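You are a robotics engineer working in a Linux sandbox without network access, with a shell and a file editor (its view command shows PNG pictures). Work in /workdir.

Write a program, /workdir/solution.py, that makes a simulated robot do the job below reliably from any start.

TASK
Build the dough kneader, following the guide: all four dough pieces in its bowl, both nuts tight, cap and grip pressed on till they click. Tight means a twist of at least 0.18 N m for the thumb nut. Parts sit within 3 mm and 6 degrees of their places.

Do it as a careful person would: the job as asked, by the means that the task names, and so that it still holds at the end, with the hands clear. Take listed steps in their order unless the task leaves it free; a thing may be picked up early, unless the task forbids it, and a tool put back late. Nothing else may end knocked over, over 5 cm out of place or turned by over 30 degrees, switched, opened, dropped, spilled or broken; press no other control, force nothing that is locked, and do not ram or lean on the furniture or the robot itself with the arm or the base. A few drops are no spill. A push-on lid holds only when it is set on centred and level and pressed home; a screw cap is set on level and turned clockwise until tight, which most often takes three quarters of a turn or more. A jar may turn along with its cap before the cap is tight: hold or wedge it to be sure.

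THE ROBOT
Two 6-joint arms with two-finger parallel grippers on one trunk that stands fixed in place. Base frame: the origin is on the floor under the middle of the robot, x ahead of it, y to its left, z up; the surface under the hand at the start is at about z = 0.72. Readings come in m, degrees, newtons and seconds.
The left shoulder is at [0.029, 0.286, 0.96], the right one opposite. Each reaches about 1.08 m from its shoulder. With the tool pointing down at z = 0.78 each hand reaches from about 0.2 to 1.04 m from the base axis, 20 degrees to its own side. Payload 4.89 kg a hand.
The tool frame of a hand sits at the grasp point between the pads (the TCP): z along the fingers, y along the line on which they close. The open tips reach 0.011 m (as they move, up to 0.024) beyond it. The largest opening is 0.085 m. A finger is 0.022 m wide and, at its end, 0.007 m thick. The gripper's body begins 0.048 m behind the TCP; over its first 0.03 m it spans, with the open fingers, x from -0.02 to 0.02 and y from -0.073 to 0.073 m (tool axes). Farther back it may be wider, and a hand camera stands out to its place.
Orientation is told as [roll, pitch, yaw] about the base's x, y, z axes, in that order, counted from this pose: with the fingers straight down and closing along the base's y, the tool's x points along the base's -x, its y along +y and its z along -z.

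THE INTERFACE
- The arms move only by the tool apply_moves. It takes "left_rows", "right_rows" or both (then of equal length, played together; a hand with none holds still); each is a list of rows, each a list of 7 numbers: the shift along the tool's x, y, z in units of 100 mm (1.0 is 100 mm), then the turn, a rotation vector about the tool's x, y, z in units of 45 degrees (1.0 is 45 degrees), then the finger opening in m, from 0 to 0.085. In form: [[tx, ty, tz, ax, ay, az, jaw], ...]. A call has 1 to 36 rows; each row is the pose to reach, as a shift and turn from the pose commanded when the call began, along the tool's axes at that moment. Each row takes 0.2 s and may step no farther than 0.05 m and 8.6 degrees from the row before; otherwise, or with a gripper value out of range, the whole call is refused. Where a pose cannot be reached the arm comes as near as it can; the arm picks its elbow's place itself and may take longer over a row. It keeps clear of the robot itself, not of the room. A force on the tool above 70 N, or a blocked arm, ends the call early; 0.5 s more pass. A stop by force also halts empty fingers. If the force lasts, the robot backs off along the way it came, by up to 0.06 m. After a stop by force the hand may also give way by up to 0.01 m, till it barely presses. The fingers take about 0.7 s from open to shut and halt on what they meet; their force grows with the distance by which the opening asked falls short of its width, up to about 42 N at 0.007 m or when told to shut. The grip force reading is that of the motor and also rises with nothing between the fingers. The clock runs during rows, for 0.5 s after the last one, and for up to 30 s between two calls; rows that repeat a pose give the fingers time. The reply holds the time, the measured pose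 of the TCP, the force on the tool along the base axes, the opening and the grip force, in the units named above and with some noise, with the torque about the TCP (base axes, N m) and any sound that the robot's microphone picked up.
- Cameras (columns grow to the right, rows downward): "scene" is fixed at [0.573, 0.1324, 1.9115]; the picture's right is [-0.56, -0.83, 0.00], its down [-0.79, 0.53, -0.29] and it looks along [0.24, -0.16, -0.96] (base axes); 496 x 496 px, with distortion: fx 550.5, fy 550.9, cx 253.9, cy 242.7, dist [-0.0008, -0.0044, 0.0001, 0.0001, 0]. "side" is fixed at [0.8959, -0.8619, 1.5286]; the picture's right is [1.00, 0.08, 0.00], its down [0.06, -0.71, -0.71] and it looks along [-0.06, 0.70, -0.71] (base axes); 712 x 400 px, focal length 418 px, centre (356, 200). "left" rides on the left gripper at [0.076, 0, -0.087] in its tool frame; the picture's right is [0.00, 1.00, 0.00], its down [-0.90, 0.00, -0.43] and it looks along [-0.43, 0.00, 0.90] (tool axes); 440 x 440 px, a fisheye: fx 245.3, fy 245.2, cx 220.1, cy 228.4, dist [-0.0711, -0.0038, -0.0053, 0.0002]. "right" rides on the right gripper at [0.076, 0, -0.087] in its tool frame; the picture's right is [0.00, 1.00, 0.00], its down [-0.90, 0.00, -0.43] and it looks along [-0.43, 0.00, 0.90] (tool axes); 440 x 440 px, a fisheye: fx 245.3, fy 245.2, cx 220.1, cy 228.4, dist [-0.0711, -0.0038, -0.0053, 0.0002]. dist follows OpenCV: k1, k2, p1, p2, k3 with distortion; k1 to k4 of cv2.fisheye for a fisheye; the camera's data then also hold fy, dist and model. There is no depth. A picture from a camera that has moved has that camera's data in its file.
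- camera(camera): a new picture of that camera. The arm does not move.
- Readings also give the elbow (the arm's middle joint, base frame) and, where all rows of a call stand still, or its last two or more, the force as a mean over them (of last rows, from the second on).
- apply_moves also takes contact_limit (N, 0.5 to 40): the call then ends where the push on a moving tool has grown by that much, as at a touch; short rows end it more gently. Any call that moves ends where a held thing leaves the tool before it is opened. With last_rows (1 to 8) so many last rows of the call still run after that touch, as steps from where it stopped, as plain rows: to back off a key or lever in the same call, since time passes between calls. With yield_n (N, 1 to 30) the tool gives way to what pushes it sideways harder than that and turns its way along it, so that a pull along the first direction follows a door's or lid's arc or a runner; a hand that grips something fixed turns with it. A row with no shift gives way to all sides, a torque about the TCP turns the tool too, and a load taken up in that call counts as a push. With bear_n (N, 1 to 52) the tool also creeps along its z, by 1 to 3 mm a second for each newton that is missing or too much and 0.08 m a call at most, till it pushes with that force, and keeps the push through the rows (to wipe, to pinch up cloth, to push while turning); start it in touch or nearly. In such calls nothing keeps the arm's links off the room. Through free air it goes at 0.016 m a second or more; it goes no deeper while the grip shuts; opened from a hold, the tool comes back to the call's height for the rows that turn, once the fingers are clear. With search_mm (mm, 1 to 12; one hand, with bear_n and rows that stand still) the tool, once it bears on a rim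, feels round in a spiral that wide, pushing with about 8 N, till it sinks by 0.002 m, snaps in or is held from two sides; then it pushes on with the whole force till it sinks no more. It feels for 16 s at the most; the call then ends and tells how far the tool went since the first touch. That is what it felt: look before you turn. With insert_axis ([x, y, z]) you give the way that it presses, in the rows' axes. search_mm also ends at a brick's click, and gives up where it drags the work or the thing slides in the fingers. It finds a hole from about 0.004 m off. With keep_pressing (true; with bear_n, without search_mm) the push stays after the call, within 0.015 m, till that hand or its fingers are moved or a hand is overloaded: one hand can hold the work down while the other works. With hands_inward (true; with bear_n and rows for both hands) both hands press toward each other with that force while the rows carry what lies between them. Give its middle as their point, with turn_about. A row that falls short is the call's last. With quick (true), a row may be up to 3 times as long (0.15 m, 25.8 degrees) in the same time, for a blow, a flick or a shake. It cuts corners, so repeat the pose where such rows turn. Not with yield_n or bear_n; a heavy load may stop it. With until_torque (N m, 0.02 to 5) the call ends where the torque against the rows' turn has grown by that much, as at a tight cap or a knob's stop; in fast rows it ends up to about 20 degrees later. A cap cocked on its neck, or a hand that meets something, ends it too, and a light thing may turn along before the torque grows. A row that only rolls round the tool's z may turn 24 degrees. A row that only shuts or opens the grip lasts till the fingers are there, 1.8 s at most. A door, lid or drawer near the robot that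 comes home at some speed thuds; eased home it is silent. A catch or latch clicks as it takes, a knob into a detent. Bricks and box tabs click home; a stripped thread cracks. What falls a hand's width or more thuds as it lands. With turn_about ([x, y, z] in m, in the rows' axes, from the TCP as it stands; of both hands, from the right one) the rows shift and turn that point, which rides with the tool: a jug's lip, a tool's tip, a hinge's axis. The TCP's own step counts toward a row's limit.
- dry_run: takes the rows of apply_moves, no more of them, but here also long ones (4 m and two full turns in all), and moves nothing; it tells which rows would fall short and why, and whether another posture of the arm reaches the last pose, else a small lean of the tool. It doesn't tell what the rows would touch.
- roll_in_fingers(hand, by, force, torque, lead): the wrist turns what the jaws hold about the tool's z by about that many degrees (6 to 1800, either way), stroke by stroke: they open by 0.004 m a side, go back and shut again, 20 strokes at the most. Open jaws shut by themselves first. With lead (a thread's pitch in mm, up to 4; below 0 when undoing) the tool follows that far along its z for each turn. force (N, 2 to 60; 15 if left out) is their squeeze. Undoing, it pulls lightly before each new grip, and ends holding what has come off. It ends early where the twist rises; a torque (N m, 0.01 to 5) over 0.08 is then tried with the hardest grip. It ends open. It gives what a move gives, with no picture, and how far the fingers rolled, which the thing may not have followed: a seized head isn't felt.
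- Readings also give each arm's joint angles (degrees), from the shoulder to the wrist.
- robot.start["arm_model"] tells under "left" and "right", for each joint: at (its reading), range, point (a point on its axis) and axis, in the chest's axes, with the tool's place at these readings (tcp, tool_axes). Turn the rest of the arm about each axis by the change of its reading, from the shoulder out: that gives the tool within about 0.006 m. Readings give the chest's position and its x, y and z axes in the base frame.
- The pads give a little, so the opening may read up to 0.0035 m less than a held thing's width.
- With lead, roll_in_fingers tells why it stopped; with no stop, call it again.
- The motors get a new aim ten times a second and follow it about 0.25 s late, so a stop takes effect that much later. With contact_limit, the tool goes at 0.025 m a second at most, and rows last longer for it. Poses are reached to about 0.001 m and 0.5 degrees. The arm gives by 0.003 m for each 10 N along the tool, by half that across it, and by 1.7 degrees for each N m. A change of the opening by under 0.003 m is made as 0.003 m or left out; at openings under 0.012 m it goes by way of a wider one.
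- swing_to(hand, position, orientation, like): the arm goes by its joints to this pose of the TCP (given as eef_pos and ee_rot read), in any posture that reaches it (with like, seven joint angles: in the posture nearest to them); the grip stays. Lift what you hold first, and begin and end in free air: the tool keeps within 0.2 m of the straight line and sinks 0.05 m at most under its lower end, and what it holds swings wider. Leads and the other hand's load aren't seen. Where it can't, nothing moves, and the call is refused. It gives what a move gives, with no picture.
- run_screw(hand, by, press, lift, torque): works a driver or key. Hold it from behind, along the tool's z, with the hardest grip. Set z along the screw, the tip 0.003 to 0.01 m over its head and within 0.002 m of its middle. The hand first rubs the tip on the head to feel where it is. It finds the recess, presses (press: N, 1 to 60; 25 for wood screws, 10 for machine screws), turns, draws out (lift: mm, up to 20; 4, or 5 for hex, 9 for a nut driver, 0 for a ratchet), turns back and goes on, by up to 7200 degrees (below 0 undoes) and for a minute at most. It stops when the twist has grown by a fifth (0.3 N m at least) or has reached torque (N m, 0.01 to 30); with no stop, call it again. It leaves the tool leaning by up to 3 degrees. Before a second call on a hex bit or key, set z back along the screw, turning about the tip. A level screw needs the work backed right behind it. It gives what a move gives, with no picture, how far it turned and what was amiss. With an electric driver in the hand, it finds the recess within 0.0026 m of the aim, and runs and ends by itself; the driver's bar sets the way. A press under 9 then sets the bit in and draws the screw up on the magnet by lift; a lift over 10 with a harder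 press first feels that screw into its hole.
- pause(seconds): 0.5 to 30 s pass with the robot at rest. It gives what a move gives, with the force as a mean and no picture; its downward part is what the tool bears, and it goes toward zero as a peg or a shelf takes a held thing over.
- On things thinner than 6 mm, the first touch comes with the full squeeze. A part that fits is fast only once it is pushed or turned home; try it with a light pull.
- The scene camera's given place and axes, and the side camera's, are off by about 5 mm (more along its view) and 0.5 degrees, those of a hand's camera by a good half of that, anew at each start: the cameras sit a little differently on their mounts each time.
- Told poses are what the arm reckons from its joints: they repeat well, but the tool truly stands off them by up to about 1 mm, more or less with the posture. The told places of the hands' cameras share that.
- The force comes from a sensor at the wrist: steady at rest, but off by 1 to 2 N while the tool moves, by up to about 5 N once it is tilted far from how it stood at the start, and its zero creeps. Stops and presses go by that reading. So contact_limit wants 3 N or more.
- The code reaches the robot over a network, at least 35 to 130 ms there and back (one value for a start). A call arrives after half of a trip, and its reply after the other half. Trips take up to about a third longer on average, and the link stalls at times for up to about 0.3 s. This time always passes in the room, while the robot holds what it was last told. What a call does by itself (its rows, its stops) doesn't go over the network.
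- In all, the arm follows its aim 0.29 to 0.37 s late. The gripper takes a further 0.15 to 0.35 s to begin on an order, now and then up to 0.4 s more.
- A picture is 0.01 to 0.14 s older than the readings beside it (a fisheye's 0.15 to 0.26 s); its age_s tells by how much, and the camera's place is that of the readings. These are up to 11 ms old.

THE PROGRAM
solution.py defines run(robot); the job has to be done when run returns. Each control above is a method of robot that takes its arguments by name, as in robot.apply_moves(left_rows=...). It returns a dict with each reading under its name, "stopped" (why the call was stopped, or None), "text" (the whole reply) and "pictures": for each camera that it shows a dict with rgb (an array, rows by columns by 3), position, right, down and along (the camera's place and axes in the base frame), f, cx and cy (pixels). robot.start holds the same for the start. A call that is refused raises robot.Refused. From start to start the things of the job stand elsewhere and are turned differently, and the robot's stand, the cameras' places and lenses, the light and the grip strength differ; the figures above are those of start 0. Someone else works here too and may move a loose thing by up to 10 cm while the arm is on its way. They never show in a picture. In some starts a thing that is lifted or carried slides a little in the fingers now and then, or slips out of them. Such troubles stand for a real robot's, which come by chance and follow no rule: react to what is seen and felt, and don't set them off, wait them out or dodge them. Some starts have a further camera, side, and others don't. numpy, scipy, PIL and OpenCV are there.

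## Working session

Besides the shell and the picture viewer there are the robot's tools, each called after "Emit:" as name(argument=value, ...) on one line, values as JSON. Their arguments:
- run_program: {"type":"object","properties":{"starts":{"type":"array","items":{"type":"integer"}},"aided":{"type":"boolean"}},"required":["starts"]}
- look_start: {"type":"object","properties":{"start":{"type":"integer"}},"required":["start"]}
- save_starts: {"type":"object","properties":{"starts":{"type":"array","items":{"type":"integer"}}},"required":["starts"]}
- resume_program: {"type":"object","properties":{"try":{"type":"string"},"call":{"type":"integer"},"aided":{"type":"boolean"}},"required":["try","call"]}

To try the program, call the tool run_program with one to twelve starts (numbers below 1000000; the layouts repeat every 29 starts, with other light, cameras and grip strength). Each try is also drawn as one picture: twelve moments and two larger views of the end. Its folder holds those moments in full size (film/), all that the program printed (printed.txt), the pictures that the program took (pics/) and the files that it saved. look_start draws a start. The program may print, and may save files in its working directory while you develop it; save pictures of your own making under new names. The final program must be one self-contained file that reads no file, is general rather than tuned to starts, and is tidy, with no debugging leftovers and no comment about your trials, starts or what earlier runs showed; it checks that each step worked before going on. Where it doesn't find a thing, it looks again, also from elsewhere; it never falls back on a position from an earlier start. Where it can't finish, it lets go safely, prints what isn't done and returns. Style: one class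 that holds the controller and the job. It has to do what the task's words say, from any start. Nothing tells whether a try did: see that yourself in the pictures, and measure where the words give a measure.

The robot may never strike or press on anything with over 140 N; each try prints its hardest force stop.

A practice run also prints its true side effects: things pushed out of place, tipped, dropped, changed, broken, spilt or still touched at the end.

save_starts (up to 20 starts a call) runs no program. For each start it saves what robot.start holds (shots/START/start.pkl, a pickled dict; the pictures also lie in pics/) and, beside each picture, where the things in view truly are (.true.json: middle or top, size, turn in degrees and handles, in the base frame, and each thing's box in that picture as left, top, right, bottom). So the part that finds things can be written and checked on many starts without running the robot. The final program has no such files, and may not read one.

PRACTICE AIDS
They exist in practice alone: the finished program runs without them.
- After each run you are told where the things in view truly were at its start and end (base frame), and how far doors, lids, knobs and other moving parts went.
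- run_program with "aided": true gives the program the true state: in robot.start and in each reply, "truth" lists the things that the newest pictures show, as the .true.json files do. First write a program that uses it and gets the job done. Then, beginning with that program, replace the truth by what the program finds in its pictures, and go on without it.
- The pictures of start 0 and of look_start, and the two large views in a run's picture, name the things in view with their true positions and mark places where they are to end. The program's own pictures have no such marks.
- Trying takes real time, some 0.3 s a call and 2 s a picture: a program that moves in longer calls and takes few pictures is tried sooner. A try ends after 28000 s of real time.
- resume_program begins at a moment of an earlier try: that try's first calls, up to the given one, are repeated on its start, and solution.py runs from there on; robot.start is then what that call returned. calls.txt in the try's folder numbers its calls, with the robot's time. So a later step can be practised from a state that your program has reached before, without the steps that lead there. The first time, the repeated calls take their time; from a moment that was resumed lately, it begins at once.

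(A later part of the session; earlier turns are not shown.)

```bash
cd /workdir; sed -n 420,830p src/e_ctl.py
```

```text
    def plan_fitting(self, hand, part, relief):
        """A grasp that brings the part straight to its place, or None."""
        if part.kind == "dough":
            return self.plan_dough(hand, part, relief)
        seats, rule = self.seats(part), SEATINGS[part.kind]
        pins = (seats @ [CRANK_PIN_X * MM, 0, 0, 1])[:, :3]
        costs = -100 * reach_to(OTHER[nearer_hand(centre(self.part("base")))], pins) if part.kind == "crank" else 0
        return choose_transfer(hand, part, relief, seats, costs, rule.slant, rise=rule.entry + 0.012)

    def plan_dough(self, hand, dough, relief):
        """A grasp of the dough, and the lowest pose to let it go in over a free quarter of the bowl."""
        transfer = choose_transfer(hand, dough, relief, dough.pose[None], most_gap=np.inf)
        if not transfer:
            return None
        paddle = aligned(self.part("paddle").pose, Z)
        there = [centre(other) for other in self.others(dough) if other.kind == "dough" and other.placed]
        quarters = [paddle @ turn(Z, yaw) @ shift(0.04, 0, 0.017) for yaw in (45, 135, 225, 315)]
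        quarters.sort(key=lambda quarter: -min([1] + [np.linalg.norm(quarter[:3, 3] - other) for other in there]))
        leans = [turn(Z, way) @ turn(Y, tilt) @ turn(Z, yaw) for tilt in (0, 10, 20, 30)
                 for way in ((-60, -30, 0, 30, 60) if tilt else (0,)) for yaw in YAWS]
        pinched = frame(-carry(inverse(transfer.grasp), dough.shape.centre))
        tools = np.array([quarter @ swing @ TOOL_DOWN @ pinched for quarter in quarters[:4 - len(there)] for swing in leans])
        room = working_room(transfer.width)
        lifts = np.array([LEAST_GAP - headroom(relief, relief.near, carry(tool, room)) for tool in tools]).clip(0)
        tools[:, 2, 3] += lifts
        costs = awkwardness(hand, tools, 0.08) + np.where(lifts > 0.045, np.inf, lifts / (4 * MM))
        if np.isinf(costs.min()):
            return None
        transfer.goal = tools[costs.argmin()] @ inverse(transfer.grasp)
        return transfer

    def plan_staging(self, hand, part, relief):
        """A grasp that brings the part to a free spot near the hand that is to fit it, or None.

        It is stood upright if that can be, else laid so that it can be stood up next, else left as it lies.
        """
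        taker = nearer_hand(centre(self.part("base")))
        spots = free_spots(relief, part, hand, taker)
        if not spots:
            return None
        costs = np.repeat(np.arange(len(spots)), len(YAWS))
        upright = laid_out(spots, resting(part.kind, 0, 0, 0))
        transfer = choose_transfer(hand, part, relief, upright, costs, most_gap=MOST_FALL)
        if not transfer and part.kind in LYING:
            rest, spins = resting(part.kind, LYING[part.kind], 0, 0), (0, 45, 90, 135)
            lying = np.concatenate([laid_out(spots, rest @ turn(Z, spin)) for spin in spins])

            @functools.cache
            def can_stand_up(index):
                return choose_transfer(taker, make_thing(part.kind, lying[index]), relief, upright, most_gap=MOST_FALL)

            transfer = choose_transfer(hand, part, relief, lying, np.tile(costs, len(spins)), most_gap=MOST_FALL,
                                       suits=lambda index: can_stand_up(index % len(upright)))
        return transfer or choose_transfer(hand, part, relief, laid_out(spots, lowered(part)), costs, most_gap=MOST_FALL)

    # ------------------------------------------------------------ handling

    def approach(self, hand, thing, goal):
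        """Goes to a pose close to a thing, with a last look to see that it still lies there."""
        self.travel(hand, goal)
        self.glance(self.picture(hand), thing)
        self.ease(hand, goal)

    def pick(self, hand, part, transfer):
        grasp, goal, self.pinch_width = transfer.grasp, part.pose @ transfer.grasp, transfer.width
        self.opening[hand] = transfer.width + FINGER_PLAY
        before = goal @ shift(0, 0, -standoff(part.kind, grasp, transfer.width))
        part.tried.append(goal)
        self.approach(hand, part, before)
        self.ease(hand, goal @ shift(0, 0, -2 * MM), 4 * MM)
        self.line(hand, goal, MM, contact_limit=3)
        if part.kind == "dough":
            self.squeeze_softly(hand)
        else:
            self.set_fingers(hand, 0)
        self.in_hand = inverse(self.tool(hand)) @ part.pose
        self.in_hand[1, 3] = inverse(grasp)[1, 3]
        self.held, part.placed, part.fast = part, False, False
        if not self.holding(hand):
            self.held = None
            self.set_fingers(hand, transfer.width + FINGER_PLAY)
            self.line(hand, before, 0.01)
            raise Setback(f"the fingers missed the {part.kind}")
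        self.ease(hand, shift(0, 0, 0.015) @ self.tool(hand), limit=20)

    def squeeze_softly(self, hand):
        """Closes the fingers just into the dough, each time in one go: in small steps they would overshoot."""
        wide = self.opening[hand]
        for opening in (35, 33.5, 32, 30):
            if self.opening[hand] != wide:
                self.set_fingers(hand, wide)
            self.set_fingers(hand, opening * MM)
            self.stand(hand, 2)
            if self.finger_force(hand) > 1.4:
                break

    def tool_for(self, pose):
        return pose @ inverse(self.in_hand)

    def let_go(self, hand, placed):
        part, self.held = self.held, None
        part.pose, part.placed, part.hand = self.tool(hand) @ self.in_hand, placed, hand
        self.set_fingers(hand, self.pinch_width + FINGER_PLAY)
        back = min(standoff(part.kind, inverse(self.in_hand), self.pinch_width), 0.035)
        self.line(hand, self.tool(hand) @ shift(0, 0, -back), 0.007)

    def set_down(self, hand, goal, placed=False):
        self.travel(hand, self.tool_for(shift(0, 0, 0.02) @ goal))
        self.check_hold(hand, at_base=placed)
        self.ease(hand, self.tool_for(shift(0, 0, 0.02) @ goal))
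        if not self.line(hand, self.tool_for(shift(0, 0, 4 * MM) @ goal), 3 * MM, contact_limit=4):
            self.line(hand, self.tool_for(goal), MM, contact_limit=3)
        self.let_go(hand, placed)

    def bear_down(self, hand, force, **options):
        axis = self.tool(hand)[:3, :3].T @ -self.part("base").pose[:3, 2]
        self.stand(hand, 12, bear_n=force, insert_axis=np.round(axis, 4).tolist(), **options)

    def insert(self, hand, seat):
        """Lowers the held part onto its seat, and feels for the way in where it stops short."""
        part, rule = self.held, SEATINGS[self.held.kind]

        def over(height):
            return self.tool_for(seat @ shift(0, 0, height))

        def height():
            return (inverse(seat) @ self.tool(hand) @ self.in_hand)[2, 3]

        self.travel(hand, over(rule.entry + 0.015))
        self.check_hold(hand, at_base=True)
        self.ease(hand, over(rule.entry + 0.015))
        self.clicked = False
        if not self.line(hand, over(rule.entry + 0.004), 3 * MM, contact_limit=4):
            self.line(hand, over(-3 * MM), 1.5 * MM, contact_limit=4)
        if height() > rule.slack and part.kind != "nut":
            self.check_hold(hand)
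        for allowance in (0, MOST_SLIDE, MOST_SLIDE):
            if height() > rule.slack + allowance:
                self.bear_down(hand, 8, search_mm=4)
        if height() > rule.slack + MOST_SLIDE:
            self.line(hand, over(rule.entry + 0.015), 4 * MM, contact_limit=15)
            raise Setback(f"the {part.kind} does not go onto its seat")
        if part.kind == "nut":
            self.held, part.placed, part.hand = None, True, hand
            self.tighten(hand, part, seat)
            return
        if part.kind == "cap" and not self.clicked:
            self.bear_down(hand, 26)
        self.relieve(hand)
        self.let_go(hand, placed=True)
        part.fast = self.clicked

    def relieve(self, hand):
        """Takes the push off whatever the tool bears on."""
        push = self.readings[hand + "_ft_force"][2]
        if push > 4:
            self.line(hand, shift(0, 0, (push - 2) * 0.55 * MM) @ self.tool(hand), 2 * MM)

    def tighten(self, hand, nut, seat):
        """Turns the nut between the fingers till it takes the torque."""
        for _ in range(5):
            stopped = self.call("roll_in_fingers", hand=hand, by=720, lead=THREAD_PITCH, torque=NUT_TORQUE)["stopped"]
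            nut.fast = "torque" in (stopped or "")
            nut.pose = self.tool(hand) @ self.in_hand
            if stopped or (inverse(seat) @ nut.pose)[2, 3] < -1.5 * MM:
                break
        self.set_fingers(hand, NUT_OPENING)
        self.line(hand, self.tool(hand) @ shift(0, 0, -0.025), 0.007)

    def poses_over(self, hand, part, height):
        """Upright tool poses whose fingertips are at this height on the part's axis, the handiest first."""
        seat, opening = frame(part.pose[:3, 3], self.part("base").pose[:3, :3]), self.opening[hand]
        tools = np.array([seat @ turn(Z, yaw) @ shift(0, 0, height + fingertip(opening)) @ TOOL_DOWN for yaw in YAWS])
        relief, points = self.relief(part), hand_points(opening)
        lifts = np.array([lift_needed(hand, tool, points, relief) for tool in tools])
        costs = awkwardness(hand, tools, 0.02) + lifts / MM
        if np.isinf(costs.min()):
            raise Setback(f"the {part.kind} is out of reach")
        return tools[np.argsort(costs)[:np.isfinite(costs).sum()]]

    def come_down(self, hand, goal):
        self.travel(hand, goal @ shift(0, 0, -0.02))
        self.ease(hand, goal @ shift(0, 0, -0.02))
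        self.ease(hand, goal, 3 * MM)

    def behind_crank(self):
        return unit(flat(-self.part("crank").pose[:3, 0]))

    def plan_steadying(self, hand, tools):
        """One of these poses for this hand, and a way for the other to hold the cap down meanwhile, if there is one."""
        helper, cap, relief = OTHER[hand], self.part("cap"), self.relief()
        self.park(helper)
        presses = press_aslant(helper, carry(cap.pose, top_of(cap) * Z) + 3 * MM * self.behind_crank(), relief)
        for tool in tools:
            ends = arm_joints(hand, np.array([tool @ shift(0, 0, -0.02), tool @ shift(0, 0, 0.01)]))
            arm = np.concatenate([arm_hull(hand, joints, hand_points(0)) for joints in ends])
            way = reach_past(helper, self.joints(helper), presses, arm, relief)
            if way:
                return tool, way
        return tools[0], None

    @contextlib.contextmanager
    def steadying(self, hand, way):
        """Holds the cap down with this hand's shut fingers, since a push on the crank's end would pry it off.

        That push also leans the shaft over as far as its play allows, so it is drawn upright afterwards.
        """
        self.opening[hand] = 0.0
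        self.parked.discard(hand)
        self.go_along(hand, way.poses)
        try:
            self.ease(hand, way.before)
            self.ease(hand, way.over)
            self.line(hand, shift(0, 0, -6 * MM) @ way.touch, 1.5 * MM, contact_limit=4)
            self.bear_down(hand, 45, keep_pressing=True)
            yield
            self.line(hand, frame(2 * MM * self.behind_crank()) @ self.tool(hand), 0.5 * MM)
        finally:
            self.relieve(hand)
            self.line(hand, way.over, 3 * MM)
            self.line(hand, way.before, 0.01)
            self.go_along(hand, way.poses[::-1])
            self.parked.add(hand)

    def press_home(self, hand, part):
        """Presses on the part with the shut fingers till it clicks, or has borne more than such a fit ever takes."""
        self.opening[hand] = 0.0
        tools = self.poses_over(hand, part, top_of(part) + 3 * MM)
        goal, way = self.plan_steadying(hand, tools) if part.kind == "grip" else (tools[0], None)
        self.come_down(hand, goal)
        with self.steadying(OTHER[hand], way) if way else contextlib.nullcontext():
            self.clicked = False
            self.line(hand, goal @ shift(0, 0, 8 * MM), MM, contact_limit=4)
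            for force in (16, 21, 26, 31, 37, 44, 52):
                if not self.clicked:
                    self.bear_down(hand, force)
            part.fast = self.clicked or self.readings[hand + "_ft_force"][2] > 46
            self.relieve(hand)
            self.line(hand, goal @ shift(0, 0, -0.015), 4 * MM)
            part.fast |= self.clicked

    def fasten(self, hand, part):
        """Makes a part fast that rests on its seat. A nut that has jammed on its way down is backed off first."""
        if part.kind == "nut":
            self.opening[hand] = NUT_OPENING
            goal = self.poses_over(hand, part, 5 * MM)[0]
            self.come_down(hand, goal)
            self.in_hand = inverse(goal) @ part.pose
            if part.fast:
                self.call("roll_in_fingers", hand=hand, by=-720, lead=-THREAD_PITCH)
            self.tighten(hand, part, self.seats(part)[0])
        else:
            self.press_home(hand, part)

    def recover(self):
        """After a setback, puts what the hand still holds back where it was taken from."""
        if self.held:
            self.set_down(self.active, self.held.pose)

    # ------------------------------------------------------------ the steps of the guide

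    def plan_pull(self, hand, base, near, far):
        """The shift of the base's far post that brings its stud into reach and sweeps aside the least."""
        pulls = []
        for way in (turn(Z, yaw)[:3, 0] for yaw in range(0, 360, 10)):
            for length in np.arange(0.01, 0.12, 0.005):
                if stud_within_reach(hand, far + length * way, 0.022):
                    swing = heading(far + length * way - near) - heading(far - near)
                    swept = [make_thing("base", frame(far + share * length * way) @ turn(Z, share * angle) @ frame(-far) @ base.pose)
                             for share in (0.4, 0.8, 1.1) for angle in (0, (swing + 180) % 360 - 180)]
                    taken = widened(make_relief(self.board, FLOOR, swept).exact - FLOOR, 0.012) > 0
                    in_way = [thing for thing in self.others(base) if taken[footprint(self.board, thing)].any()]
                    cost = length + 2 * sum(thing.shape.radius for thing in in_way)
                    pulls.append(SimpleNamespace(post=far, way=length * way, swept=swept, in_way=in_way, cost=cost))
                    break
        if not pulls:
            raise Setback("the base is out of reach")
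        return min(pulls, key=lambda pull: pull.cost)

    def pull_base(self, hand, base, pull):
        """Pinches a post near its foot, takes the weight off it and draws the base along by it."""
        opening = self.opening[hand] = 0.046
        room, relief, rest = working_room(opening - FINGER_PLAY), self.relief(), self.relief(base)
        tools = np.array([frame(pull.post + 0.05 * Z) @ turn(Z, way) @ turn(Y, 45) @ turn(Z, yaw) @ TOOL_DOWN @ shift(0, 0, -7 * MM)
                          for way in YAWS for yaw in (0, 180)])
        lifts = np.array([max(lift_needed(hand, tool, room, relief), lift_needed(hand, frame(pull.way) @ tool, room, rest))
                          for tool in tools])
        costs = awkwardness(hand, tools) + np.where(lifts > 0.04, np.inf, lifts / (5 * MM))
        if np.isinf(costs.min()):
            raise Setback("there is no way to take hold of the base")
        tool = shift(0, 0, lifts[costs.argmin()]) @ tools[costs.argmin()]
        self.approach(hand, base, tool @ shift(0, 0, -0.05))
        self.ease(hand, tool, 4 * MM)
        self.set_fingers(hand, 0)
        if abs(self.width(hand) - 2 * POST_RADIUS * MM) < 3.2 * MM:
            self.line(hand, frame(3 * MM * Z) @ tool, MM, contact_limit=20)
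            self.line(hand, frame(3 * MM * Z + pull.way) @ tool, 3 * MM, contact_limit=25)
            self.line(hand, shift(0, 0, tool[2, 3] - self.tool(hand)[2, 3]) @ self.tool(hand), MM)
        self.set_fingers(hand, opening)
        self.line(hand, self.tool(hand) @ shift(0, 0, -0.05), 0.007)
        base.pose, base.lost = frame(pull.way / 2) @ base.pose, True

    def set_up_base(self):
        """Works toward a base whose studs an upright hand can reach. Tells whether it can."""
        base = self.part("base")
        self.locate(base)
        hand = base.hand
        near, far = sorted(carry(base.pose, np.outer((-POST_X, POST_X), MM * X)), key=lambda post: reach_to(hand, post))
        base.done = bool(self.assembly()) or stud_within_reach(hand, far, 0.012)
        if base.done:
            return True
        self.find_lost()
        pull = self.plan_pull(hand, base, near, far)
        for part in pull.in_way:
            self.locate(part)
            relief, crowded = self.relief(part), make_relief(self.board, self.ground, self.others(part) + pull.swept)
            goals = laid_out(free_spots(crowded, part, part.hand, hand), lowered(part))
            transfer = choose_transfer(part.hand, part, relief, goals, most_gap=MOST_FALL)
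            if not transfer:
                raise Setback(f"the {part.kind} lies in the way of the base")
            self.pick(part.hand, part, transfer)
            self.set_down(part.hand, transfer.goal)
        self.pull_base(hand, base, pull)
        return False

    def find_lost(self):
        for thing in self.things:
            if thing.lost:
                self.locate(thing)

    def next_part(self):
        return next((part for kind in GUIDE_ORDER for part in self.parts(kind) if not part.done), None)

    def advance(self, part):
        """Looks at the part and brings it one step nearer to its place. Tells whether it is done."""
        base, self.ground = self.part("base"), WARY_GROUND
        if (base.lost or not base.done) and not self.set_up_base():
            return False
        self.locate(part)
        hand = part.hand
        if self.in_place(part):
            part.placed = True
            part.done = part.kind not in FASTENED or part.fast
            if part.kind == "nut" and self.misfit(part, part.pose)[1] > 2.5 * MM:
                part.done = False
            if not part.done:
                self.fasten(hand, part)
                return False
            return True
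        self.find_lost()
        for self.ground in (WARY_GROUND, BARE_GROUND):
            fitting = self.plan_fitting(hand, part, self.relief(part))
            if fitting and base.hand != hand:
                self.follow_assembly(hand, self.close_views(hand, base))
                fitting = self.plan_fitting(hand, part, self.relief(part))
            transfer = fitting or self.plan_staging(hand, part, self.relief(part))
            if transfer:
                break
        else:
            raise Setback(f"there is no way to take hold of the {part.kind}")
        self.pick(hand, part, transfer)
        if fitting and part.kind != "dough":
            self.insert(hand, transfer.goal)
        else:
            self.set_down(hand, transfer.goal, placed=bool(fitting))
        return False

    def persist(self, step, *arguments):
        """Repeats a step till it tells that it is done. Where setbacks pile up, all loose parts are sought anew."""
        troubles, stale = ["it does not come to an end"], False
        for _ in range(14):
            try:
                self.recover()
                if stale and self.board:
                    stale = False
                    self.take_stock(self.survey())
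                if step(*arguments):
                    return
            except Setback as setback:
                troubles.append(setback)
                stale = len(troubles) % 3 == 0
        raise Setback(troubles[-1])

    def withdraw(self):
        """Puts down what the hand still holds, and takes both hands clear."""
        with contextlib.suppress(Setback):
            self.recover()
        if self.held:
            hand, self.held = self.active, None
            self.line(hand, shift(0, 0, -0.3) @ self.tool(hand), 5 * MM, contact_limit=4)
            self.set_fingers(hand, self.pinch_width + FINGER_PLAY)
        for hand in (self.active, OTHER[self.active]):
            with contextlib.suppress(Setback):
                self.park(hand)

    def run(self):
        try:
            self.persist(self.find_parts)
            self.persist(self.set_up_base)
            while part := self.next_part():
                self.persist(self.advance, part)
            print("The kneader is built.")
        except Exception as trouble:
            left = [part.kind for kind in ("base", *GUIDE_ORDER) for part in self.parts(kind) if not part.done]
            print(f"Not done: {', '.join(left)} ({trouble}).")
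        finally:
            self.withdraw()


def run(robot):
    KneaderBuilder(robot).run()
```

```bash
cd /workdir; cat src/d_find.py src/c_map.py
```

```text
# ---------------------------------------------------------------- finding parts

# How each part may rest (turns about its x and then its y), and after how many degrees it looks the same.
RESTS = {
    "base": [(0, 0, 180)], "bowl": [(0, 0, 0)], "dough": [(0, 0, 0)], "bar": [(0, 0, 180), (90, 0, 180)],
    "paddle": [(0, 0, 180), (96, 0, 360)],
    "crank": [(0, 0, 360), (90, 0, 360), (-90, 0, 360), (180, -16, 360), (0, -90, 360)],
    "nut": [(0, 0, 0), (180, 0, 0), (90, 0, 360), (48, 0, 360)],
    "bush": [(0, 0, 0), (180, 0, 0), (90, 0, 360), (60, 0, 360)],
    "cap": [(0, 0, 0), (180, 0, 0), (90, 0, 360)],
    "grip": [(0, 0, 0), (180, 0, 0), (86, 0, 360)],
}
# The logarithms of brightness, red to green and green to blue against the board, and how much they vary.
COLOURS = {
    "base": ((-0.25, 0.85, 0), (0.5, 0.35, 0.2)), "bar": ((-0.25, 0.85, 0), (0.5, 0.35, 0.2)),
    "bowl": ((0, 0, 0), (0.6, 0.2, 0.2)), "paddle": ((0.05, 0.03, 0), (0.5, 0.15, 0.15)),
    "crank": ((0.2, 0, -0.05), (0.5, 0.12, 0.15)), "dough": ((0.35, 0.02, 0), (0.25, 0.1, 0.15)),
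    "nut": ((-1.05, 0.02, -0.07), (0.35, 0.12, 0.15)), "bush": ((-0.4, 0.23, 0.95), (0.6, 0.15, 0.35)),
    "cap": ((-0.35, 0.95, 0), (0.4, 0.3, 0.2)), "grip": ((0, 0.23, 0.33), (0.35, 0.15, 0.16)),
}
ROUND = ("bowl", "nut", "bush", "cap", "grip")
LAYER = 4 * MM


def resting(kind, about_x, about_y, yaw):
    """The part's pose at rest on a floor at z = 0, with its middle over the origin."""
    axes = turn(Z, yaw) @ turn(Y, about_y) @ turn(X, about_x)
    middle = carry(axes, SHAPES[kind].centre)
    return shift(-middle[0], -middle[1], -carry(axes, SHAPES[kind].points)[:, 2].min()) @ axes


def rest_poses(kind):
    step = min(np.degrees(6 * MM / SHAPES[kind].radius), 20)
    return [resting(kind, about_x, about_y, yaw) for about_x, about_y, period in RESTS[kind]
            for yaw in np.linspace(0, period, int(period / step) or 1, endpoint=False)]


def settled(thing, placed):
    """The thing's pose, upright where it stands nearly so on the floor, and a round one with its x level."""
    pose = thing.pose
    if thing.kind == "dough" or (not placed and thing.shape.radius < 0.03 and lean(pose) < 4):
        pose = aligned(pose, Z)
    if thing.kind in ROUND and 4 < lean(pose) < 176:
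        pose = pose @ turn(Z, heading(pose[2, :2]) - 90)
    return frame(centre(thing) - carry(pose, thing.shape.centre)) @ pose


def board_colour(board, view):
    points = carry(board.pose, lattice(*(np.linspace(-0.45, 0.45, 40) * size for size in BOARD_SIZE[:2]), [BOARD_SIZE[2]])[:, :, 0])
    pixels = project(view, points)
    colours = sample(view.image, pixels)[in_picture(view, pixels)] + 3
    colours = colours[colours[:, 0] < 1.4 * colours[:, 2]]
    return np.median(colours, 0) if len(colours) > 20 else np.array([150, 150, 140], np.float32)


def make_mosaic(board, views, low, high):
    """The views laid over a window of the map, from which colours and edges at any height are read."""
    first, last = map_cells(np.array(low)), map_cells(np.array(high))
    window = np.s_[first[0]:last[0] + 1, first[1]:last[1] + 1]
    floor = cv2.GaussianBlur(FLOOR, (0, 0), 4)[window]
    mosaic = SimpleNamespace(board=board, views=views, window=window, layers={},
                             floor=np.dstack([map_points()[window], floor]))
    total, weights = 0, 1e-6
    for view in views:
        colour, weight = laid_flat(mosaic, view, 12 * MM)
        total, weights = total + weight[..., None] * (colour + 3) / board_colour(board, view), weights + weight
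    red, green, blue = np.moveaxis(np.log(total / weights[..., None] + 0.01), -1, 0)
    mosaic.colour = np.dstack([np.log((np.exp(red) + np.exp(green) + np.exp(blue)) / 3), red - green, green - blue])
    return mosaic


def laid_flat(mosaic, view, height):
    """The view's colours at this height over the mosaic's floor, and how well it sees each place."""
    rows, columns = mosaic.floor.shape[:2]
    coarse = cv2.resize(mosaic.floor, (columns // 3, rows // 3), interpolation=cv2.INTER_LINEAR)
    points = carry(mosaic.board.pose, coarse + height * Z)
    pixels = project(view, points)
    weight = in_picture(view, pixels) * np.clip(unit(camera_pose(view)[:3, 3] - points)[..., 2] - 0.55, 0, 0.3)
    pixels, weight = (cv2.resize(grid.astype(np.float32), (columns, rows)) for grid in (pixels, weight))
    return sample(view.image, pixels), weight


def edge_layer(mosaic, level):
    """Edges on which the views agree at this level, as cosine and sine of twice their direction."""
    if level not in mosaic.layers:
        total, weights = 0, 0.05
        for view in mosaic.views:
            colour, weight = laid_flat(mosaic, view, level * LAYER)
            colour = cv2.log(cv2.GaussianBlur(colour, (0, 0), 0.7) + 30)
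            by_x, by_y = (cv2.Sobel(colour, -1, *order, scale=1 / 8) for order in ((0, 1), (1, 0)))
            xx, yy, xy = (cv2.transform(a * b, np.ones((1, 3))) for a, b in ((by_x, by_x), (by_y, by_y), (by_x, by_y)))
            total = total + np.stack([xx - yy, 2 * xy]) * (weight / (xx + yy + 0.06 ** 2))
            weights = weights + weight
        mosaic.layers[level] = np.pad(total / weights, ((0, 0), (80, 80), (80, 80)))
    return mosaic.layers[level]


def edge_response(mosaic, kind, rest):
    """At each place of the mosaic, how well the edges suit the part resting so, on all of its sides."""
    model = make_thing(kind, rest)
    shown = outline(model, 3.0 * Z)
    points, spans = carry(rest, model.shape.points[shown]), model.shape.spans[shown] @ rest[:3, :3].T
    order = np.argsort(np.arctan2(points[:, 1], points[:, 0]))
    lengths = np.cumsum((np.hypot(*spans.T[:2]) * (points[:, 2] < 0.09))[order])
    sectors = order[np.searchsorted(lengths, (np.arange(60) + 0.5) / 60 * lengths[-1])].reshape(6, -1)
    rows, columns = mosaic.floor.shape[:2]
    responses = np.zeros((len(sectors), rows, columns), np.float32)
    for picks, response in zip(sectors, responses):
        for point, span in zip(points[picks], spans[picks]):
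            row, column = np.rint(point[:2] / CELL).astype(int) + 80
            layer = edge_layer(mosaic, round(point[2] / LAYER))[:, row:row + rows, column:column + columns]
            twice = 2 * np.arctan2(span[1], span[0])
            for channel, factor in zip(layer, (-np.cos(twice), -np.sin(twice))):
                cv2.scaleAdd(channel, factor / len(picks), response, response)
    return (responses.mean(0) + responses.min(0)) / 2


def colour_likeness(mosaic, kind):
    mean, spread = COLOURS[kind]
    likeness = np.exp(-0.5 * np.sum(((mosaic.colour - mean) / spread) ** 2, -1)).astype(np.float32)
    return cv2.GaussianBlur(likeness, (0, 0), min(0.25 * SHAPES[kind].radius / CELL, 8))


def best_fit(guesses, views, others):
    """The guess that fits best: all get a rough fit, and the better ones a fine one."""
    guesses = sorted((fit(guess, views, (5, 3), others) for guess in guesses), key=lambda guess: -guess.score)
    return max((fit(guess, views, (2, 1), others) for guess in guesses[:5]), key=lambda guess: guess.score)


def distinct(finds, gap):
    """The finds that keep this gap from all that are listed before them."""
    kept = []
    for find in finds:
        if all(np.linalg.norm(centre(find) - centre(better)) > gap for better in kept):
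            kept.append(find)
    return kept


def search(mosaic, kind, known, places=4, tries=7):
    """The likeliest finds of a kind of part apart from the known things, best first, each with its rating."""
    board = mosaic.board
    taken = make_relief(board, BARE_GROUND - FLOOR, known).near[mosaic.window] > 0.008
    likeness = colour_likeness(mosaic, kind)
    rests = rest_poses(kind)
    responses = np.array([edge_response(mosaic, kind, rest).astype(np.float16) for rest in rests])
    rating = responses.max(0).astype(np.float32) * (0.25 + likeness) * ~taken
    finds = []
    for _ in range(places):
        peak = np.unravel_index(rating.argmax(), rating.shape)
        if rating[peak] <= 0:
            break
        apart = np.linalg.norm(mosaic.floor - mosaic.floor[peak], axis=-1)
        nearby, spots, guesses = responses[:, apart < 4 * CELL], mosaic.floor[apart < 4 * CELL], []
        for k in np.argsort(-nearby.max(1)):
            pose = board.pose @ frame(spots[nearby[k].argmax()]) @ rests[k]
            if len(guesses) < tries and all(np.trace(pose[:3, :3].T @ other.pose[:3, :3]) < 2.55 for other in guesses):
                guesses.append(make_thing(kind, pose))
        views = sorted((view for view in mosaic.views if in_sight(guesses[0], view)),
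                       key=lambda view: np.linalg.norm(camera_pose(view)[:3, 3] - centre(guesses[0])))[:5]
        if views:
            finds.append(best_fit(guesses, views, known))
            finds[-1].rating = finds[-1].match * (0.25 + likeness[peak])
        rating[apart < 0.022] = 0
    return distinct(sorted(finds, key=lambda find: -find.rating), 0.015)


# ---------------------------------------------------------------- the height map

CELL = 2 * MM
MAP_CORNER = np.array([-0.42, -0.76])
MAP_CELLS = (400, 760)
GUIDE_HALF_WIDTH, GUIDE_SLOPE, GUIDE_HEIGHT = 0.215, 1.7, 0.28
CLUTTER_GAP, CLUTTER_HEIGHT = 0.07, 0.12


def map_points():
    return lattice(*(corner + CELL * np.arange(n) for corner, n in zip(MAP_CORNER, MAP_CELLS)))


def map_cells(local):
    cells = np.rint((local[..., :2] - MAP_CORNER) / CELL).astype(int)
    return cells[..., 0].clip(0, MAP_CELLS[0] - 1), cells[..., 1].clip(0, MAP_CELLS[1] - 1)


def ground_heights():
    """In the board's frame: the floor that parts rest on, room for the guide, and room for clutter further out."""
    x, y = np.moveaxis(map_points(), -1, 0)
    floor = BOARD_SIZE[2] * ((abs(x) < BOARD_SIZE[0] / 2) & (abs(y) < BOARD_SIZE[1] / 2))
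    guide = np.clip((x - BOARD_SIZE[0] / 2) * GUIDE_SLOPE, 0, GUIDE_HEIGHT) * (abs(y) < GUIDE_HALF_WIDTH)
    clutter = np.clip((abs(y) - BOARD_SIZE[1] / 2 - CLUTTER_GAP) * 2.5, 0, CLUTTER_HEIGHT)
    return np.maximum.accumulate([floor, guide, clutter]).astype(np.float32)


FLOOR, BARE_GROUND, WARY_GROUND = ground_heights()


def widened(heights, margin):
    size = 2 * round(margin / CELL) + 1
    return cv2.dilate(heights, cv2.getStructuringElement(cv2.MORPH_ELLIPSE, (size, size)))


def lowest(thing):
    return carry(thing.pose, thing.shape.points)[:, 2].min()


def top_of(thing):
    return thing.shape.cloud[:, 2].max()


def footprint(board, thing):
    return map_cells(carry(inverse(board.pose) @ thing.pose, thing.shape.cloud))


def make_relief(board, ground, things):
    """Heights of all that stands about, widened a little for close work and more for travel."""
    heights = ground.copy()
    to_board = inverse(board.pose)
    for thing in things:
        local = carry(to_board @ thing.pose, thing.shape.cloud)
        np.maximum.at(heights, map_cells(local), local[:, 2].astype(np.float32))
    return SimpleNamespace(
        board=board, to_board=to_board, exact=heights, near=widened(heights, 4 * MM), far=widened(heights, 22 * MM) + 15 * MM)


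def headroom(relief, heights, points):
    local = carry(relief.to_board, points)
    return np.min(local[..., 2] - heights[map_cells(local)])


BODY_POINTS = np.concatenate([skin(piece, 10 * MM) for piece in body_pieces()])
ARM_RADIUS = 62 * MM
ARM_SHELL = np.array([(0, 0, -52)] + [(35 * np.cos(a), 35 * np.sin(a), -38) for a in np.arange(6) * np.pi / 3]) * MM


def hand_points(*openings):
    """Points on the gripper at these openings, in the tool's frame."""
    return np.concatenate([skin(piece, 6 * MM) for opening in openings for piece in finger_pieces(opening)] + [BODY_POINTS])


def arm_axis(tool, links):
    """Points along the middle of the arm, from the elbow to the gripper's body."""
    links = np.vstack([links, carry(tool, -0.2 * Z)])
    return np.linspace(links[:-1], links[1:], 7).reshape(-1, 3)


def arm_clearance(hand, joints, points, relief, heights):
    """The least height of the arm, and of these points of its tool, over the relief."""
    tool, links = arm_pose(hand, joints)
    shell = arm_axis(tool, links)[:, None] + ARM_SHELL
    return min(headroom(relief, heights, carry(tool, points)), headroom(relief, relief.far, shell))


def arm_hull(hand, joints, points):
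    """Points on the arm, and these points of its tool, in the base frame."""
    tool, links = arm_pose(hand, joints)
    axis = np.vstack([np.linspace(arm_side(hand)[1], links[0], 8), arm_axis(tool, links)])
    ball = ARM_RADIUS * unit(lattice(*[(-1, 0, 1)] * 3).reshape(-1, 3))
    return np.concatenate([carry(tool, points), (axis[:, None] + ball).reshape(-1, 3)])
```

```bash
cd /workdir; cat src/b_vis.py; cat dev/z_dev.py
```

```text
# ---------------------------------------------------------------- pictures

LEAST_MATCH = 0.36
SIGHT_STEPS = np.array([0.5, 1, 2, 3.5, 5, 7, 10, 13, 17, 22, 28, 35, 44, 55, 68, 84, 104, 130]) * MM


def make_mount():
    """How a hand's camera truly sits against its told place, and how well that is known."""
    return SimpleNamespace(pose=np.eye(4), certainty=np.diag(20 * np.repeat([0.003, 0.005], 3) ** -2.0))


def make_view(picture, tool=None, opening=None, mount=None):
    """A picture with its camera. A hand camera's told place is corrected by the shared `mount`."""
    told = frame(picture["position"], np.stack([picture[k] for k in ("right", "down", "along")], 1))
    rgb = np.asarray(picture["rgb"], np.uint8)
    view = SimpleNamespace(
        told=told, mount=mount or make_mount(),
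        image=cv2.GaussianBlur(rgb.astype(np.float32), (0, 0), 0.6),
        fisheye=picture.get("model") == "fisheye", dist=picture.get("dist", np.zeros(4)),
        focal=np.array([picture["f"], picture.get("fy", picture["f"])]),
        middle=np.array([picture["cx"], picture["cy"]]), usable=np.zeros(rgb.shape[:2], np.uint8))
    view.usable[3:-3, 3:-3] = 1
    if view.fisheye:
        pixels = lattice(np.arange(rgb.shape[0]), np.arange(rgb.shape[1]))[..., ::-1]
        view.usable[np.linalg.norm(pixels - view.middle, axis=-1) > 0.96 * picture["f"]] = 0
        gripper = np.concatenate([skin(piece, 1.5 * MM) for piece in finger_pieces(opening) + body_pieces()[:1]])
        columns, rows = project(view, carry(tool, gripper)).clip(0, len(rgb) - 1).astype(int).T
        view.usable[rows, columns] = 0
        view.usable = cv2.erode(view.usable, np.ones((9, 9), np.uint8))
    return view


def camera_pose(view):
    return view.told @ view.mount.pose


def project(view, points):
    camera = camera_pose(view)
    local = (points - camera[:3, 3]) @ camera[:3, :3]
    off_axis = np.hypot(local[..., 0], local[..., 1]) + 1e-12
    if view.fisheye:
        spread, terms = np.arctan2(off_axis, local[..., 2]), view.dist[:4]
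    else:
        spread, terms = np.minimum(off_axis / np.maximum(local[..., 2], 1e-6), 2), view.dist[:2]
    bent = spread * np.polyval([*terms[::-1], 1], spread ** 2)
    return view.middle + view.focal * local[..., :2] * (bent / off_axis)[..., None]


def sample(image, pixels):
    return cv2.remap(image, pixels.astype(np.float32), None, cv2.INTER_LINEAR)


def in_picture(view, pixels):
    height, width = view.usable.shape
    columns, rows = np.moveaxis(np.rint(pixels).astype(int), -1, 0)
    return view.usable[rows.clip(0, height - 1), columns.clip(0, width - 1)] > 0


def hidden(thing, points, eye):
    """Which points the thing hides from the eye."""
    local, eye = carry(inverse(thing.pose), points), carry(inverse(thing.pose), eye)
    ways = unit(eye - local)
    to_centre = thing.shape.centre - local
    ahead = dot(to_centre, ways)
    passing = np.linalg.norm(to_centre - np.maximum(ahead, 0)[:, None] * ways, axis=1) < thing.shape.radius
    if passing.any():
        steps = SIGHT_STEPS[SIGHT_STEPS < ahead.max() + thing.shape.radius]
        rays = local[passing, None] + steps[:, None] * ways[passing, None]
        passing[passing] = inside(thing.shape.solids, rays).any(1)
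    return passing


def outline(thing, eye, others=()):
    """Indices of the edge samples that show from the eye: sharp edges and silhouettes."""
    form = thing.shape
    ways = carry(inverse(thing.pose), eye) - form.points
    grazing = dot(ways, form.first) * dot(ways, form.second) < 0
    shown = np.flatnonzero(form.sharp | grazing)
    for cover in (thing, *(other for other in others if other is not thing)):
        if len(shown):
            shown = shown[~hidden(cover, carry(thing.pose, form.points[shown]), eye)]
    return shown


def find_edges(view, pixels, normals, width):
    """For each point, the offset along its normal to the likeliest edge, and that edge's support (0 to 1)."""
    offsets = np.arange(-int(2.5 * width + 2), int(2.5 * width + 2) + 0.1, 0.5)
    line = pixels[:, None] + offsets[:, None] * normals[:, None]
    aside = (normals[:, ::-1] * [1, -1])[:, None]
    before, middle, after = (sample(view.image, line + k * aside) for k in (-1, 0, 1))
    profile = (before + middle + after) / 3
    across = np.linalg.norm(profile[:, 2:] - profile[:, :-2], axis=2)
    along = np.linalg.norm(after - before, axis=2)[:, 2:-2] / 2
    slope = across[:, 1:-1]
    contrast = np.maximum(slope - along - 1, 0) / (profile[:, 2:-2].mean(2) + 40)
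    peak = (slope >= across[:, :-2]) & (slope > across[:, 2:])
    rise, bend = across[:, :-2] - across[:, 2:], across[:, :-2] - 2 * slope + across[:, 2:]
    places = offsets[2:-2] + 0.25 * np.clip(rise / np.minimum(bend, -1e-6), -1, 1)
    support = peak * contrast / (contrast + 0.06) * np.exp(-0.5 * (places / width) ** 2)
    best = np.arange(len(pixels)), support.argmax(1)
    return places[best], support[best]


def edge_terms(thing, view, shown, width):
    """How the thing's edges lie against the picture's, and how that changes as they move."""
    points = carry(thing.pose, thing.shape.points[shown])
    pixels = project(view, points + 1e-4 * np.eye(4, 3, -1)[:, None])
    seen = in_picture(view, pixels[0])
    if seen.sum() < 5:
        return None
    slopes = (pixels[1:] - pixels[0])[:, seen] / 1e-4
    spans = np.einsum("nk,knd->nd", thing.shape.spans[shown][seen] @ thing.pose[:3, :3].T, slopes)
    normals = unit(spans)[:, ::-1] * [1, -1]
    offsets, support = find_edges(view, pixels[0, seen], normals, max(width, thing.shape.lumps))
    return SimpleNamespace(
        points=points[seen], slopes=np.einsum("nd,knd->nk", normals, slopes), offsets=offsets,
        support=support, lengths=np.minimum(np.linalg.norm(spans, axis=1), 4))


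def twist_slopes(terms, pivot):
    """The edges' change with a shift and with a turn about the pivot."""
    return np.hstack([terms.slopes, np.cross(terms.points - pivot, terms.slopes)])


def twisted(pose, twist, pivot):
    return frame(pivot + twist[:3]) @ turn(twist[3:], np.degrees(1)) @ frame(-pivot) @ pose


def centre(thing):
    return carry(thing.pose, thing.shape.centre)


def in_sight(thing, view):
    return in_picture(view, project(view, carry(thing.pose, thing.shape.points[::20]))).mean() > 0.2


def make_thing(kind, pose, lost=False):
    """A thing: where it is and which hand saw it, how well it matched, and how far the job has got with it."""
    return SimpleNamespace(kind=kind, shape=SHAPES[kind], pose=pose, hand=None, lost=lost, score=0.0, match=0.0,
                           least_match=0.3 if kind == "dough" else LEAST_MATCH,
                           tried=[], alarmed=False, placed=False, fast=False, done=False)


def double(thing):
    return make_thing(thing.kind, thing.pose)


def fit(thing, views, widths=(6, 3, 1.5, 1), others=(), freedom=np.eye(6), give=(0.01, 0.3), riders=()):
    """Moves the thing, and its riders with it, till the edges lie on those of the pictures, and rates the match.

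    `freedom` holds, as columns, the twists that it may make; `give` is the shift (m) and the turn
    (radians) that are plausible from where it starts.
    """
    stiffness = np.diag(np.repeat(give, 3) ** -2.0) * 20
    group, moved = (thing, *riders), np.zeros(6)
    for width in widths:
        shown = [(member, view, outline(member, camera_pose(view)[:3, 3], (*others, *group)))
                 for member in group for view in views]
        for _ in range(2):
            pivot, normal, pull = centre(thing), stiffness.copy(), -stiffness @ moved
            found = [terms for sight in shown if (terms := edge_terms(*sight, width))]
            for terms in found:
                slopes = twist_slopes(terms, pivot)
                weighted = slopes.T * terms.support ** 2 * terms.lengths / width
                normal += weighted @ slopes
                pull += weighted @ terms.offsets
            twist = freedom @ np.linalg.solve(freedom.T @ normal @ freedom, freedom.T @ pull)
            for member in group:
                member.pose = twisted(member.pose, twist, pivot)
            moved += twist
    length = sum(terms.lengths.sum() for terms in found)
    thing.match = sum(terms.support @ terms.lengths for terms in found) / max(length, 20)
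    thing.score = (thing.match - 0.25) * length
    return thing


def calibrate(thing, views, widths, others=()):
    """Fits a thing and the mount of the camera that took the views together. The board stays level on the table."""
    mount, moved = views[0].mount, np.zeros(6)
    stiffness = np.zeros((12, 12))
    stiffness[:6, :6], stiffness[6:, 6:] = np.diag(np.repeat([0.003, 0.03], 3) ** -2.0), mount.certainty
    if thing.kind == "board":
        stiffness[2:5, 2:5] = 1e14 * np.eye(3)
    for width in widths:
        shown = [outline(thing, camera_pose(view)[:3, 3], others) for view in views]
        for _ in range(2):
            pivot, normal, pull = centre(thing), stiffness.copy(), -stiffness[:, 6:] @ moved
            for view, indices in zip(views, shown):
                terms, camera = edge_terms(thing, view, indices, width), camera_pose(view)
                if terms:
                    own = -twist_slopes(terms, camera[:3, 3]) @ np.kron(np.eye(2), camera[:3, :3])
                    slopes = np.hstack([twist_slopes(terms, pivot), own])
                    weighted = slopes.T * terms.support ** 2 * terms.lengths / width
                    normal += weighted @ slopes
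                    pull += weighted @ terms.offsets
            twist = np.linalg.solve(normal, pull)
            thing.pose = twisted(thing.pose, twist[:6], pivot)
            mount.pose = mount.pose @ twisted(np.eye(4), twist[6:], np.zeros(3))
            moved += twist[6:]
    mount.certainty = np.linalg.inv(np.linalg.inv(normal)[6:, 6:])


def find_board(views):
    """The work board: a grey rectangle in a surround of wood. Its x points away from the robot."""
    cell = 0.01
    reach = np.arange(-1.3, 1.3, cell)
    points = lattice(reach, reach, [TABLE_HEIGHT])[:, :, 0]
    total, count = np.zeros((2, len(reach), len(reach)), np.float32)
    for view in views:
        pixels = project(view, points)
        colour, seen = sample(cv2.blur(view.image, (3, 3)), pixels) + 5, in_picture(view, pixels)
        total += seen * np.clip((np.log(colour[..., 0] / colour[..., 2]) - 0.4) / 0.2, -1, 1)
        count += seen
    wooden = total / np.maximum(count, 1)
    depth, length = np.rint(BOARD_SIZE[:2] / cell).astype(int)
    ahead = (points[..., 0] > 0.4) & (points[..., 0] < 1.1) & (abs(points[..., 1]) < 0.5)
    choices = []
    for yaw in np.arange(-90, 90, 1.5):
        spun = carry(turn(Z, yaw), points)
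        turned = sample(wooden, (spun[..., 1::-1] - reach[0]) / cell)
        core, inner, outer = (cv2.boxFilter(turned, -1, (length + k, depth + k), normalize=False) for k in (-8, 0, 8))
        score = np.where(ahead, (outer - inner) - (inner - core) - 0.2 * core, -np.inf)
        place = np.unravel_index(score.argmax(), score.shape)
        choices.append((score[place], frame(spun[place]) @ turn(Z, yaw)))
    board = make_thing("board", max(choices, key=lambda choice: choice[0])[1])
    return fit(board, views, (5, 3, 2), freedom=np.eye(6)[:, [0, 1, 5]])


import pickle, time, traceback, base64, os
NAMES = {'kneader base': 'base', 'kneader bowl': 'bowl', 'dough paddle': 'paddle', 'dough piece': 'dough', 'cross bar': 'bar',
         'brass bush': 'bush', 'crank arm': 'crank', 'thumb nut': 'nut', 'red cap': 'cap', 'wooden grip': 'grip'}
LOG = open('log.txt', 'w')
def log(*a): LOG.write(' '.join(str(x) for x in a) + '\n'); LOG.flush()
def mm(v): return '[' + ' '.join(f'{x * 1000:.1f}' for x in v) + ']'
_fit = fit
FITS = [None]
def fit(thing, views, widths=(6, 3, 1.5, 1), *a, **k):
    before = thing.pose
    out = _fit(thing, views, widths, *a, **k)
    if FITS[0] and not (FITS[0] == 'follow_assembly' and len(widths) == 3 and widths[0] == 2 and out.match > 0.42):
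        ch = inverse(before) @ out.pose
        log('     fit', FITS[0], thing.kind, f'match {out.match:.2f} score {out.score:.0f} moved', mm(centre(out) - carry(before, out.shape.centre)),
            'rot', np.round(rotation_vector(ch), 1))
    return out


class Dev(KneaderBuilder):
    def __init__(self, robot):
        super().__init__(robot)
        self.n = 0; self.truth = []; self.t0 = time.process_time(); self.quiet = False; self.pics = 0
        self.note_truth(robot.start)

    def note_truth(self, reply):
        for t in reply.get('truth') or []:
            if t['name'] in NAMES:
                k, c = NAMES[t['name']], np.array(t['centre'])
                same = [u for u in self.truth if u[0] == k]
                near = min(same, key=lambda u: np.linalg.norm(u[1] - c), default=None)
                if near is None or (np.linalg.norm(near[1] - c) > 0.015 and len(same) < SEARCH_ORDER.count(k)):
                    self.truth.append([k, c, t]); continue
                d = np.linalg.norm(near[1] - c)
                if d > 0.0025 and not (self.held and self.held.kind == k) and not (k in ('dough', 'nut') and d > 0.015):
                    log('     TRUTH moved', k, mm(c - near[1]), 'to', mm(c), t['yaw'], t['tilt'])
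                if not (k in ('dough', 'nut') and d > 0.015): near[1:] = c, t
        if reply.get('truth'): self.latest = reply['truth']

    def versus(self, kind, pose):
        c = carry(pose, SHAPES[kind].centre)
        T = [t for t in getattr(self, 'latest', []) if NAMES.get(t['name']) == kind]
        if not T: return f'at {mm(c)} lean {lean(pose):.1f}'
        t = min(T, key=lambda t: np.linalg.norm(t['centre'] - c))
        return f"at {mm(c)} lean {lean(pose):.1f} yaw {heading(pose[:3, 0]):.0f} | minus truth {mm(c - t['centre'])} tilt {t['tilt']} yaw {t['yaw']}"

    def call(self, control, **arguments):
        self.n += 1
        reply = super().call(control, **arguments)
        self.note_truth(reply)
        if control == 'camera':
            self.pics += 1
            h = arguments['camera']
            with open('views.pkl', 'ab') as f:
                pickle.dump(dict(n=self.n, hand=h, tool=self.tool(h), w=self.width(h), mount=self.mounts[h].pose, tag=FITS[0], truth=reply.get('truth'),
                                 p={k: v for k, v in reply['pictures'][h].items() if k != 'rgb'}, held=self.held and self.held.kind, in_hand=self.in_hand,
                                 board=self.board.pose, things=[(t.kind, t.pose, t.placed, t.lost, t is self.held) for t in self.things]), f)
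            if not self.quiet: log('   #', self.n, 'camera')
            return reply
        hand = arguments.get('hand') or ('left' if 'left_rows' in arguments else 'right')
        extra = ' | '.join(l for l in reply['text'].split('\n') if not l.startswith(('left_', 'right_', 'chest', 'time_s', 'left joints', 'right joints', 'stopped', 'truth', 'stops so far')))
        if not self.quiet or reply['stopped'] or extra.strip():
            o = {k: (len(v) if k.endswith('rows') else v) for k, v in arguments.items() if k != 'insert_axis'}
            r = reply
            log('   #', self.n, f"{r['time_s']:.0f}s", ' '.join(f'{k.replace("_rows", "")}={v}' for k, v in o.items()), mm(r[hand + '_eef_pos']), r[hand + '_ee_rot'], 'F', r[hand + '_ft_force'],
                'T', r[hand + '_torque'], f"w {r[hand + '_gripper_width'] * 1000:.1f} f {r[hand + '_finger_force']}", ('STOP ' + r['stopped'][:150]) if r['stopped'] else '', extra[:200])
        return reply

    def go_along(self, hand, goal):
        q, self.quiet = self.quiet, True
        try: super().go_along(hand, goal)
        finally: self.quiet = q

    def close_views(self, *a, **k):
        q, self.quiet = self.quiet, True
        try: return super().close_views(*a, **k)
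        finally: self.quiet = q; log('   views till #', self.n)

    def high_views(self, *a, **k):
        q, self.quiet = self.quiet, True
        try: return super().high_views(*a, **k)
        finally: self.quiet = q; log('   high views till #', self.n)

    def find_parts(self):
        return getattr(self, 'resumed', False) or super().find_parts()

    def take_stock(self, views):
        super().take_stock(views)
        for t in self.things: log('  found', t.kind, f'{t.match:.2f}', mm(centre(t)), f'{lean(t.pose):.0f}', 'LOST' * bool(t.lost))

    def inspect(self, hand, thing):
        ok = super().inspect(hand, thing)
        log('  inspect', hand, thing.kind, 'placed' if thing.placed else '', ok, f'{thing.match:.2f}', self.versus(thing.kind, thing.pose))
        return ok

    def in_place(self, part):
        ok = super().in_place(part)
        if part.placed or ok: log('  in_place', part.kind, ok, '' if part.kind == 'dough' else np.round(np.array(self.misfit(part, part.pose)) * [1000, 1000, 1], 1), 'fast', part.fast)
        return ok

    def persist(self, step, *arguments):
        def logged(*a):
            name = step.__name__ + ' ' + ' '.join(x.kind for x in a if hasattr(x, 'kind'))
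            log(f"== {name} call {self.n} t {self.readings['time_s']:.0f} cpu {time.process_time() - self.t0:.0f} pics {self.pics}")
            self.save()
            try: return step(*a)
            except Setback as e:
                log('  SETBACK', e); raise
            except Exception:
                log(traceback.format_exc()); raise
        return super().persist(logged, *arguments)

    def save(self):
        def plain(t): return {k: v for k, v in vars(t).items() if k != 'shape'}
        if self.board is None: return
        state = {k: v for k, v in vars(self).items() if k in ('opening', 'mounts', 'parked', 'active', 'in_hand', 'pinch_width', 'n')}
        with open('states.pkl', 'ab') as f: pickle.dump((state, plain(self.board), [plain(t) for t in self.things]), f)

    def restore(self, blob):
        state, board, things = pickle.loads(base64.b64decode(blob))
        vars(self).update(state); self.resumed = True
        def rich(d):
            t = make_thing(d['kind'], d['pose']); vars(t).update(d); return t
        self.board, self.things = rich(board), [rich(t) for t in things]


def _wrap(name, fits=False, show=None):
    def method(self, *a, **k):
        log('  >', name, *[x.kind if hasattr(x, 'kind') else x for x in a if hasattr(x, 'kind') or isinstance(x, str)])
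        old, FITS[0] = FITS[0], name if fits else None
        try: return getattr(KneaderBuilder, name)(self, *a, **k)
        finally:
            FITS[0] = old
            if show and self.held: log('     held', self.versus(self.held.kind, self.tool(self.active) @ self.in_hand))
    if hasattr(KneaderBuilder, name): setattr(Dev, name, method)

for _n in ('pick', 'insert', 'set_down', 'fasten', 'tighten', 'pull_base', 'let_go', 'press_home'): _wrap(_n)
for _n in ('glance', 'follow_assembly'): _wrap(_n, True)
for _n in ('count_dough', 'find_on_seat', 'locate'): _wrap(_n)
_wrap('check_hold', True, True)
RESUME = None


def run(robot):
    b = Dev(robot)
    if RESUME: b.restore(RESUME)
    try: b.run()
    except Exception:
        log(traceback.format_exc()); print(traceback.format_exc()[-600:])
    log(f"END call {b.n} t {b.readings['time_s']:.0f} cpu {time.process_time() - b.t0:.0f} pics {b.pics}")
```

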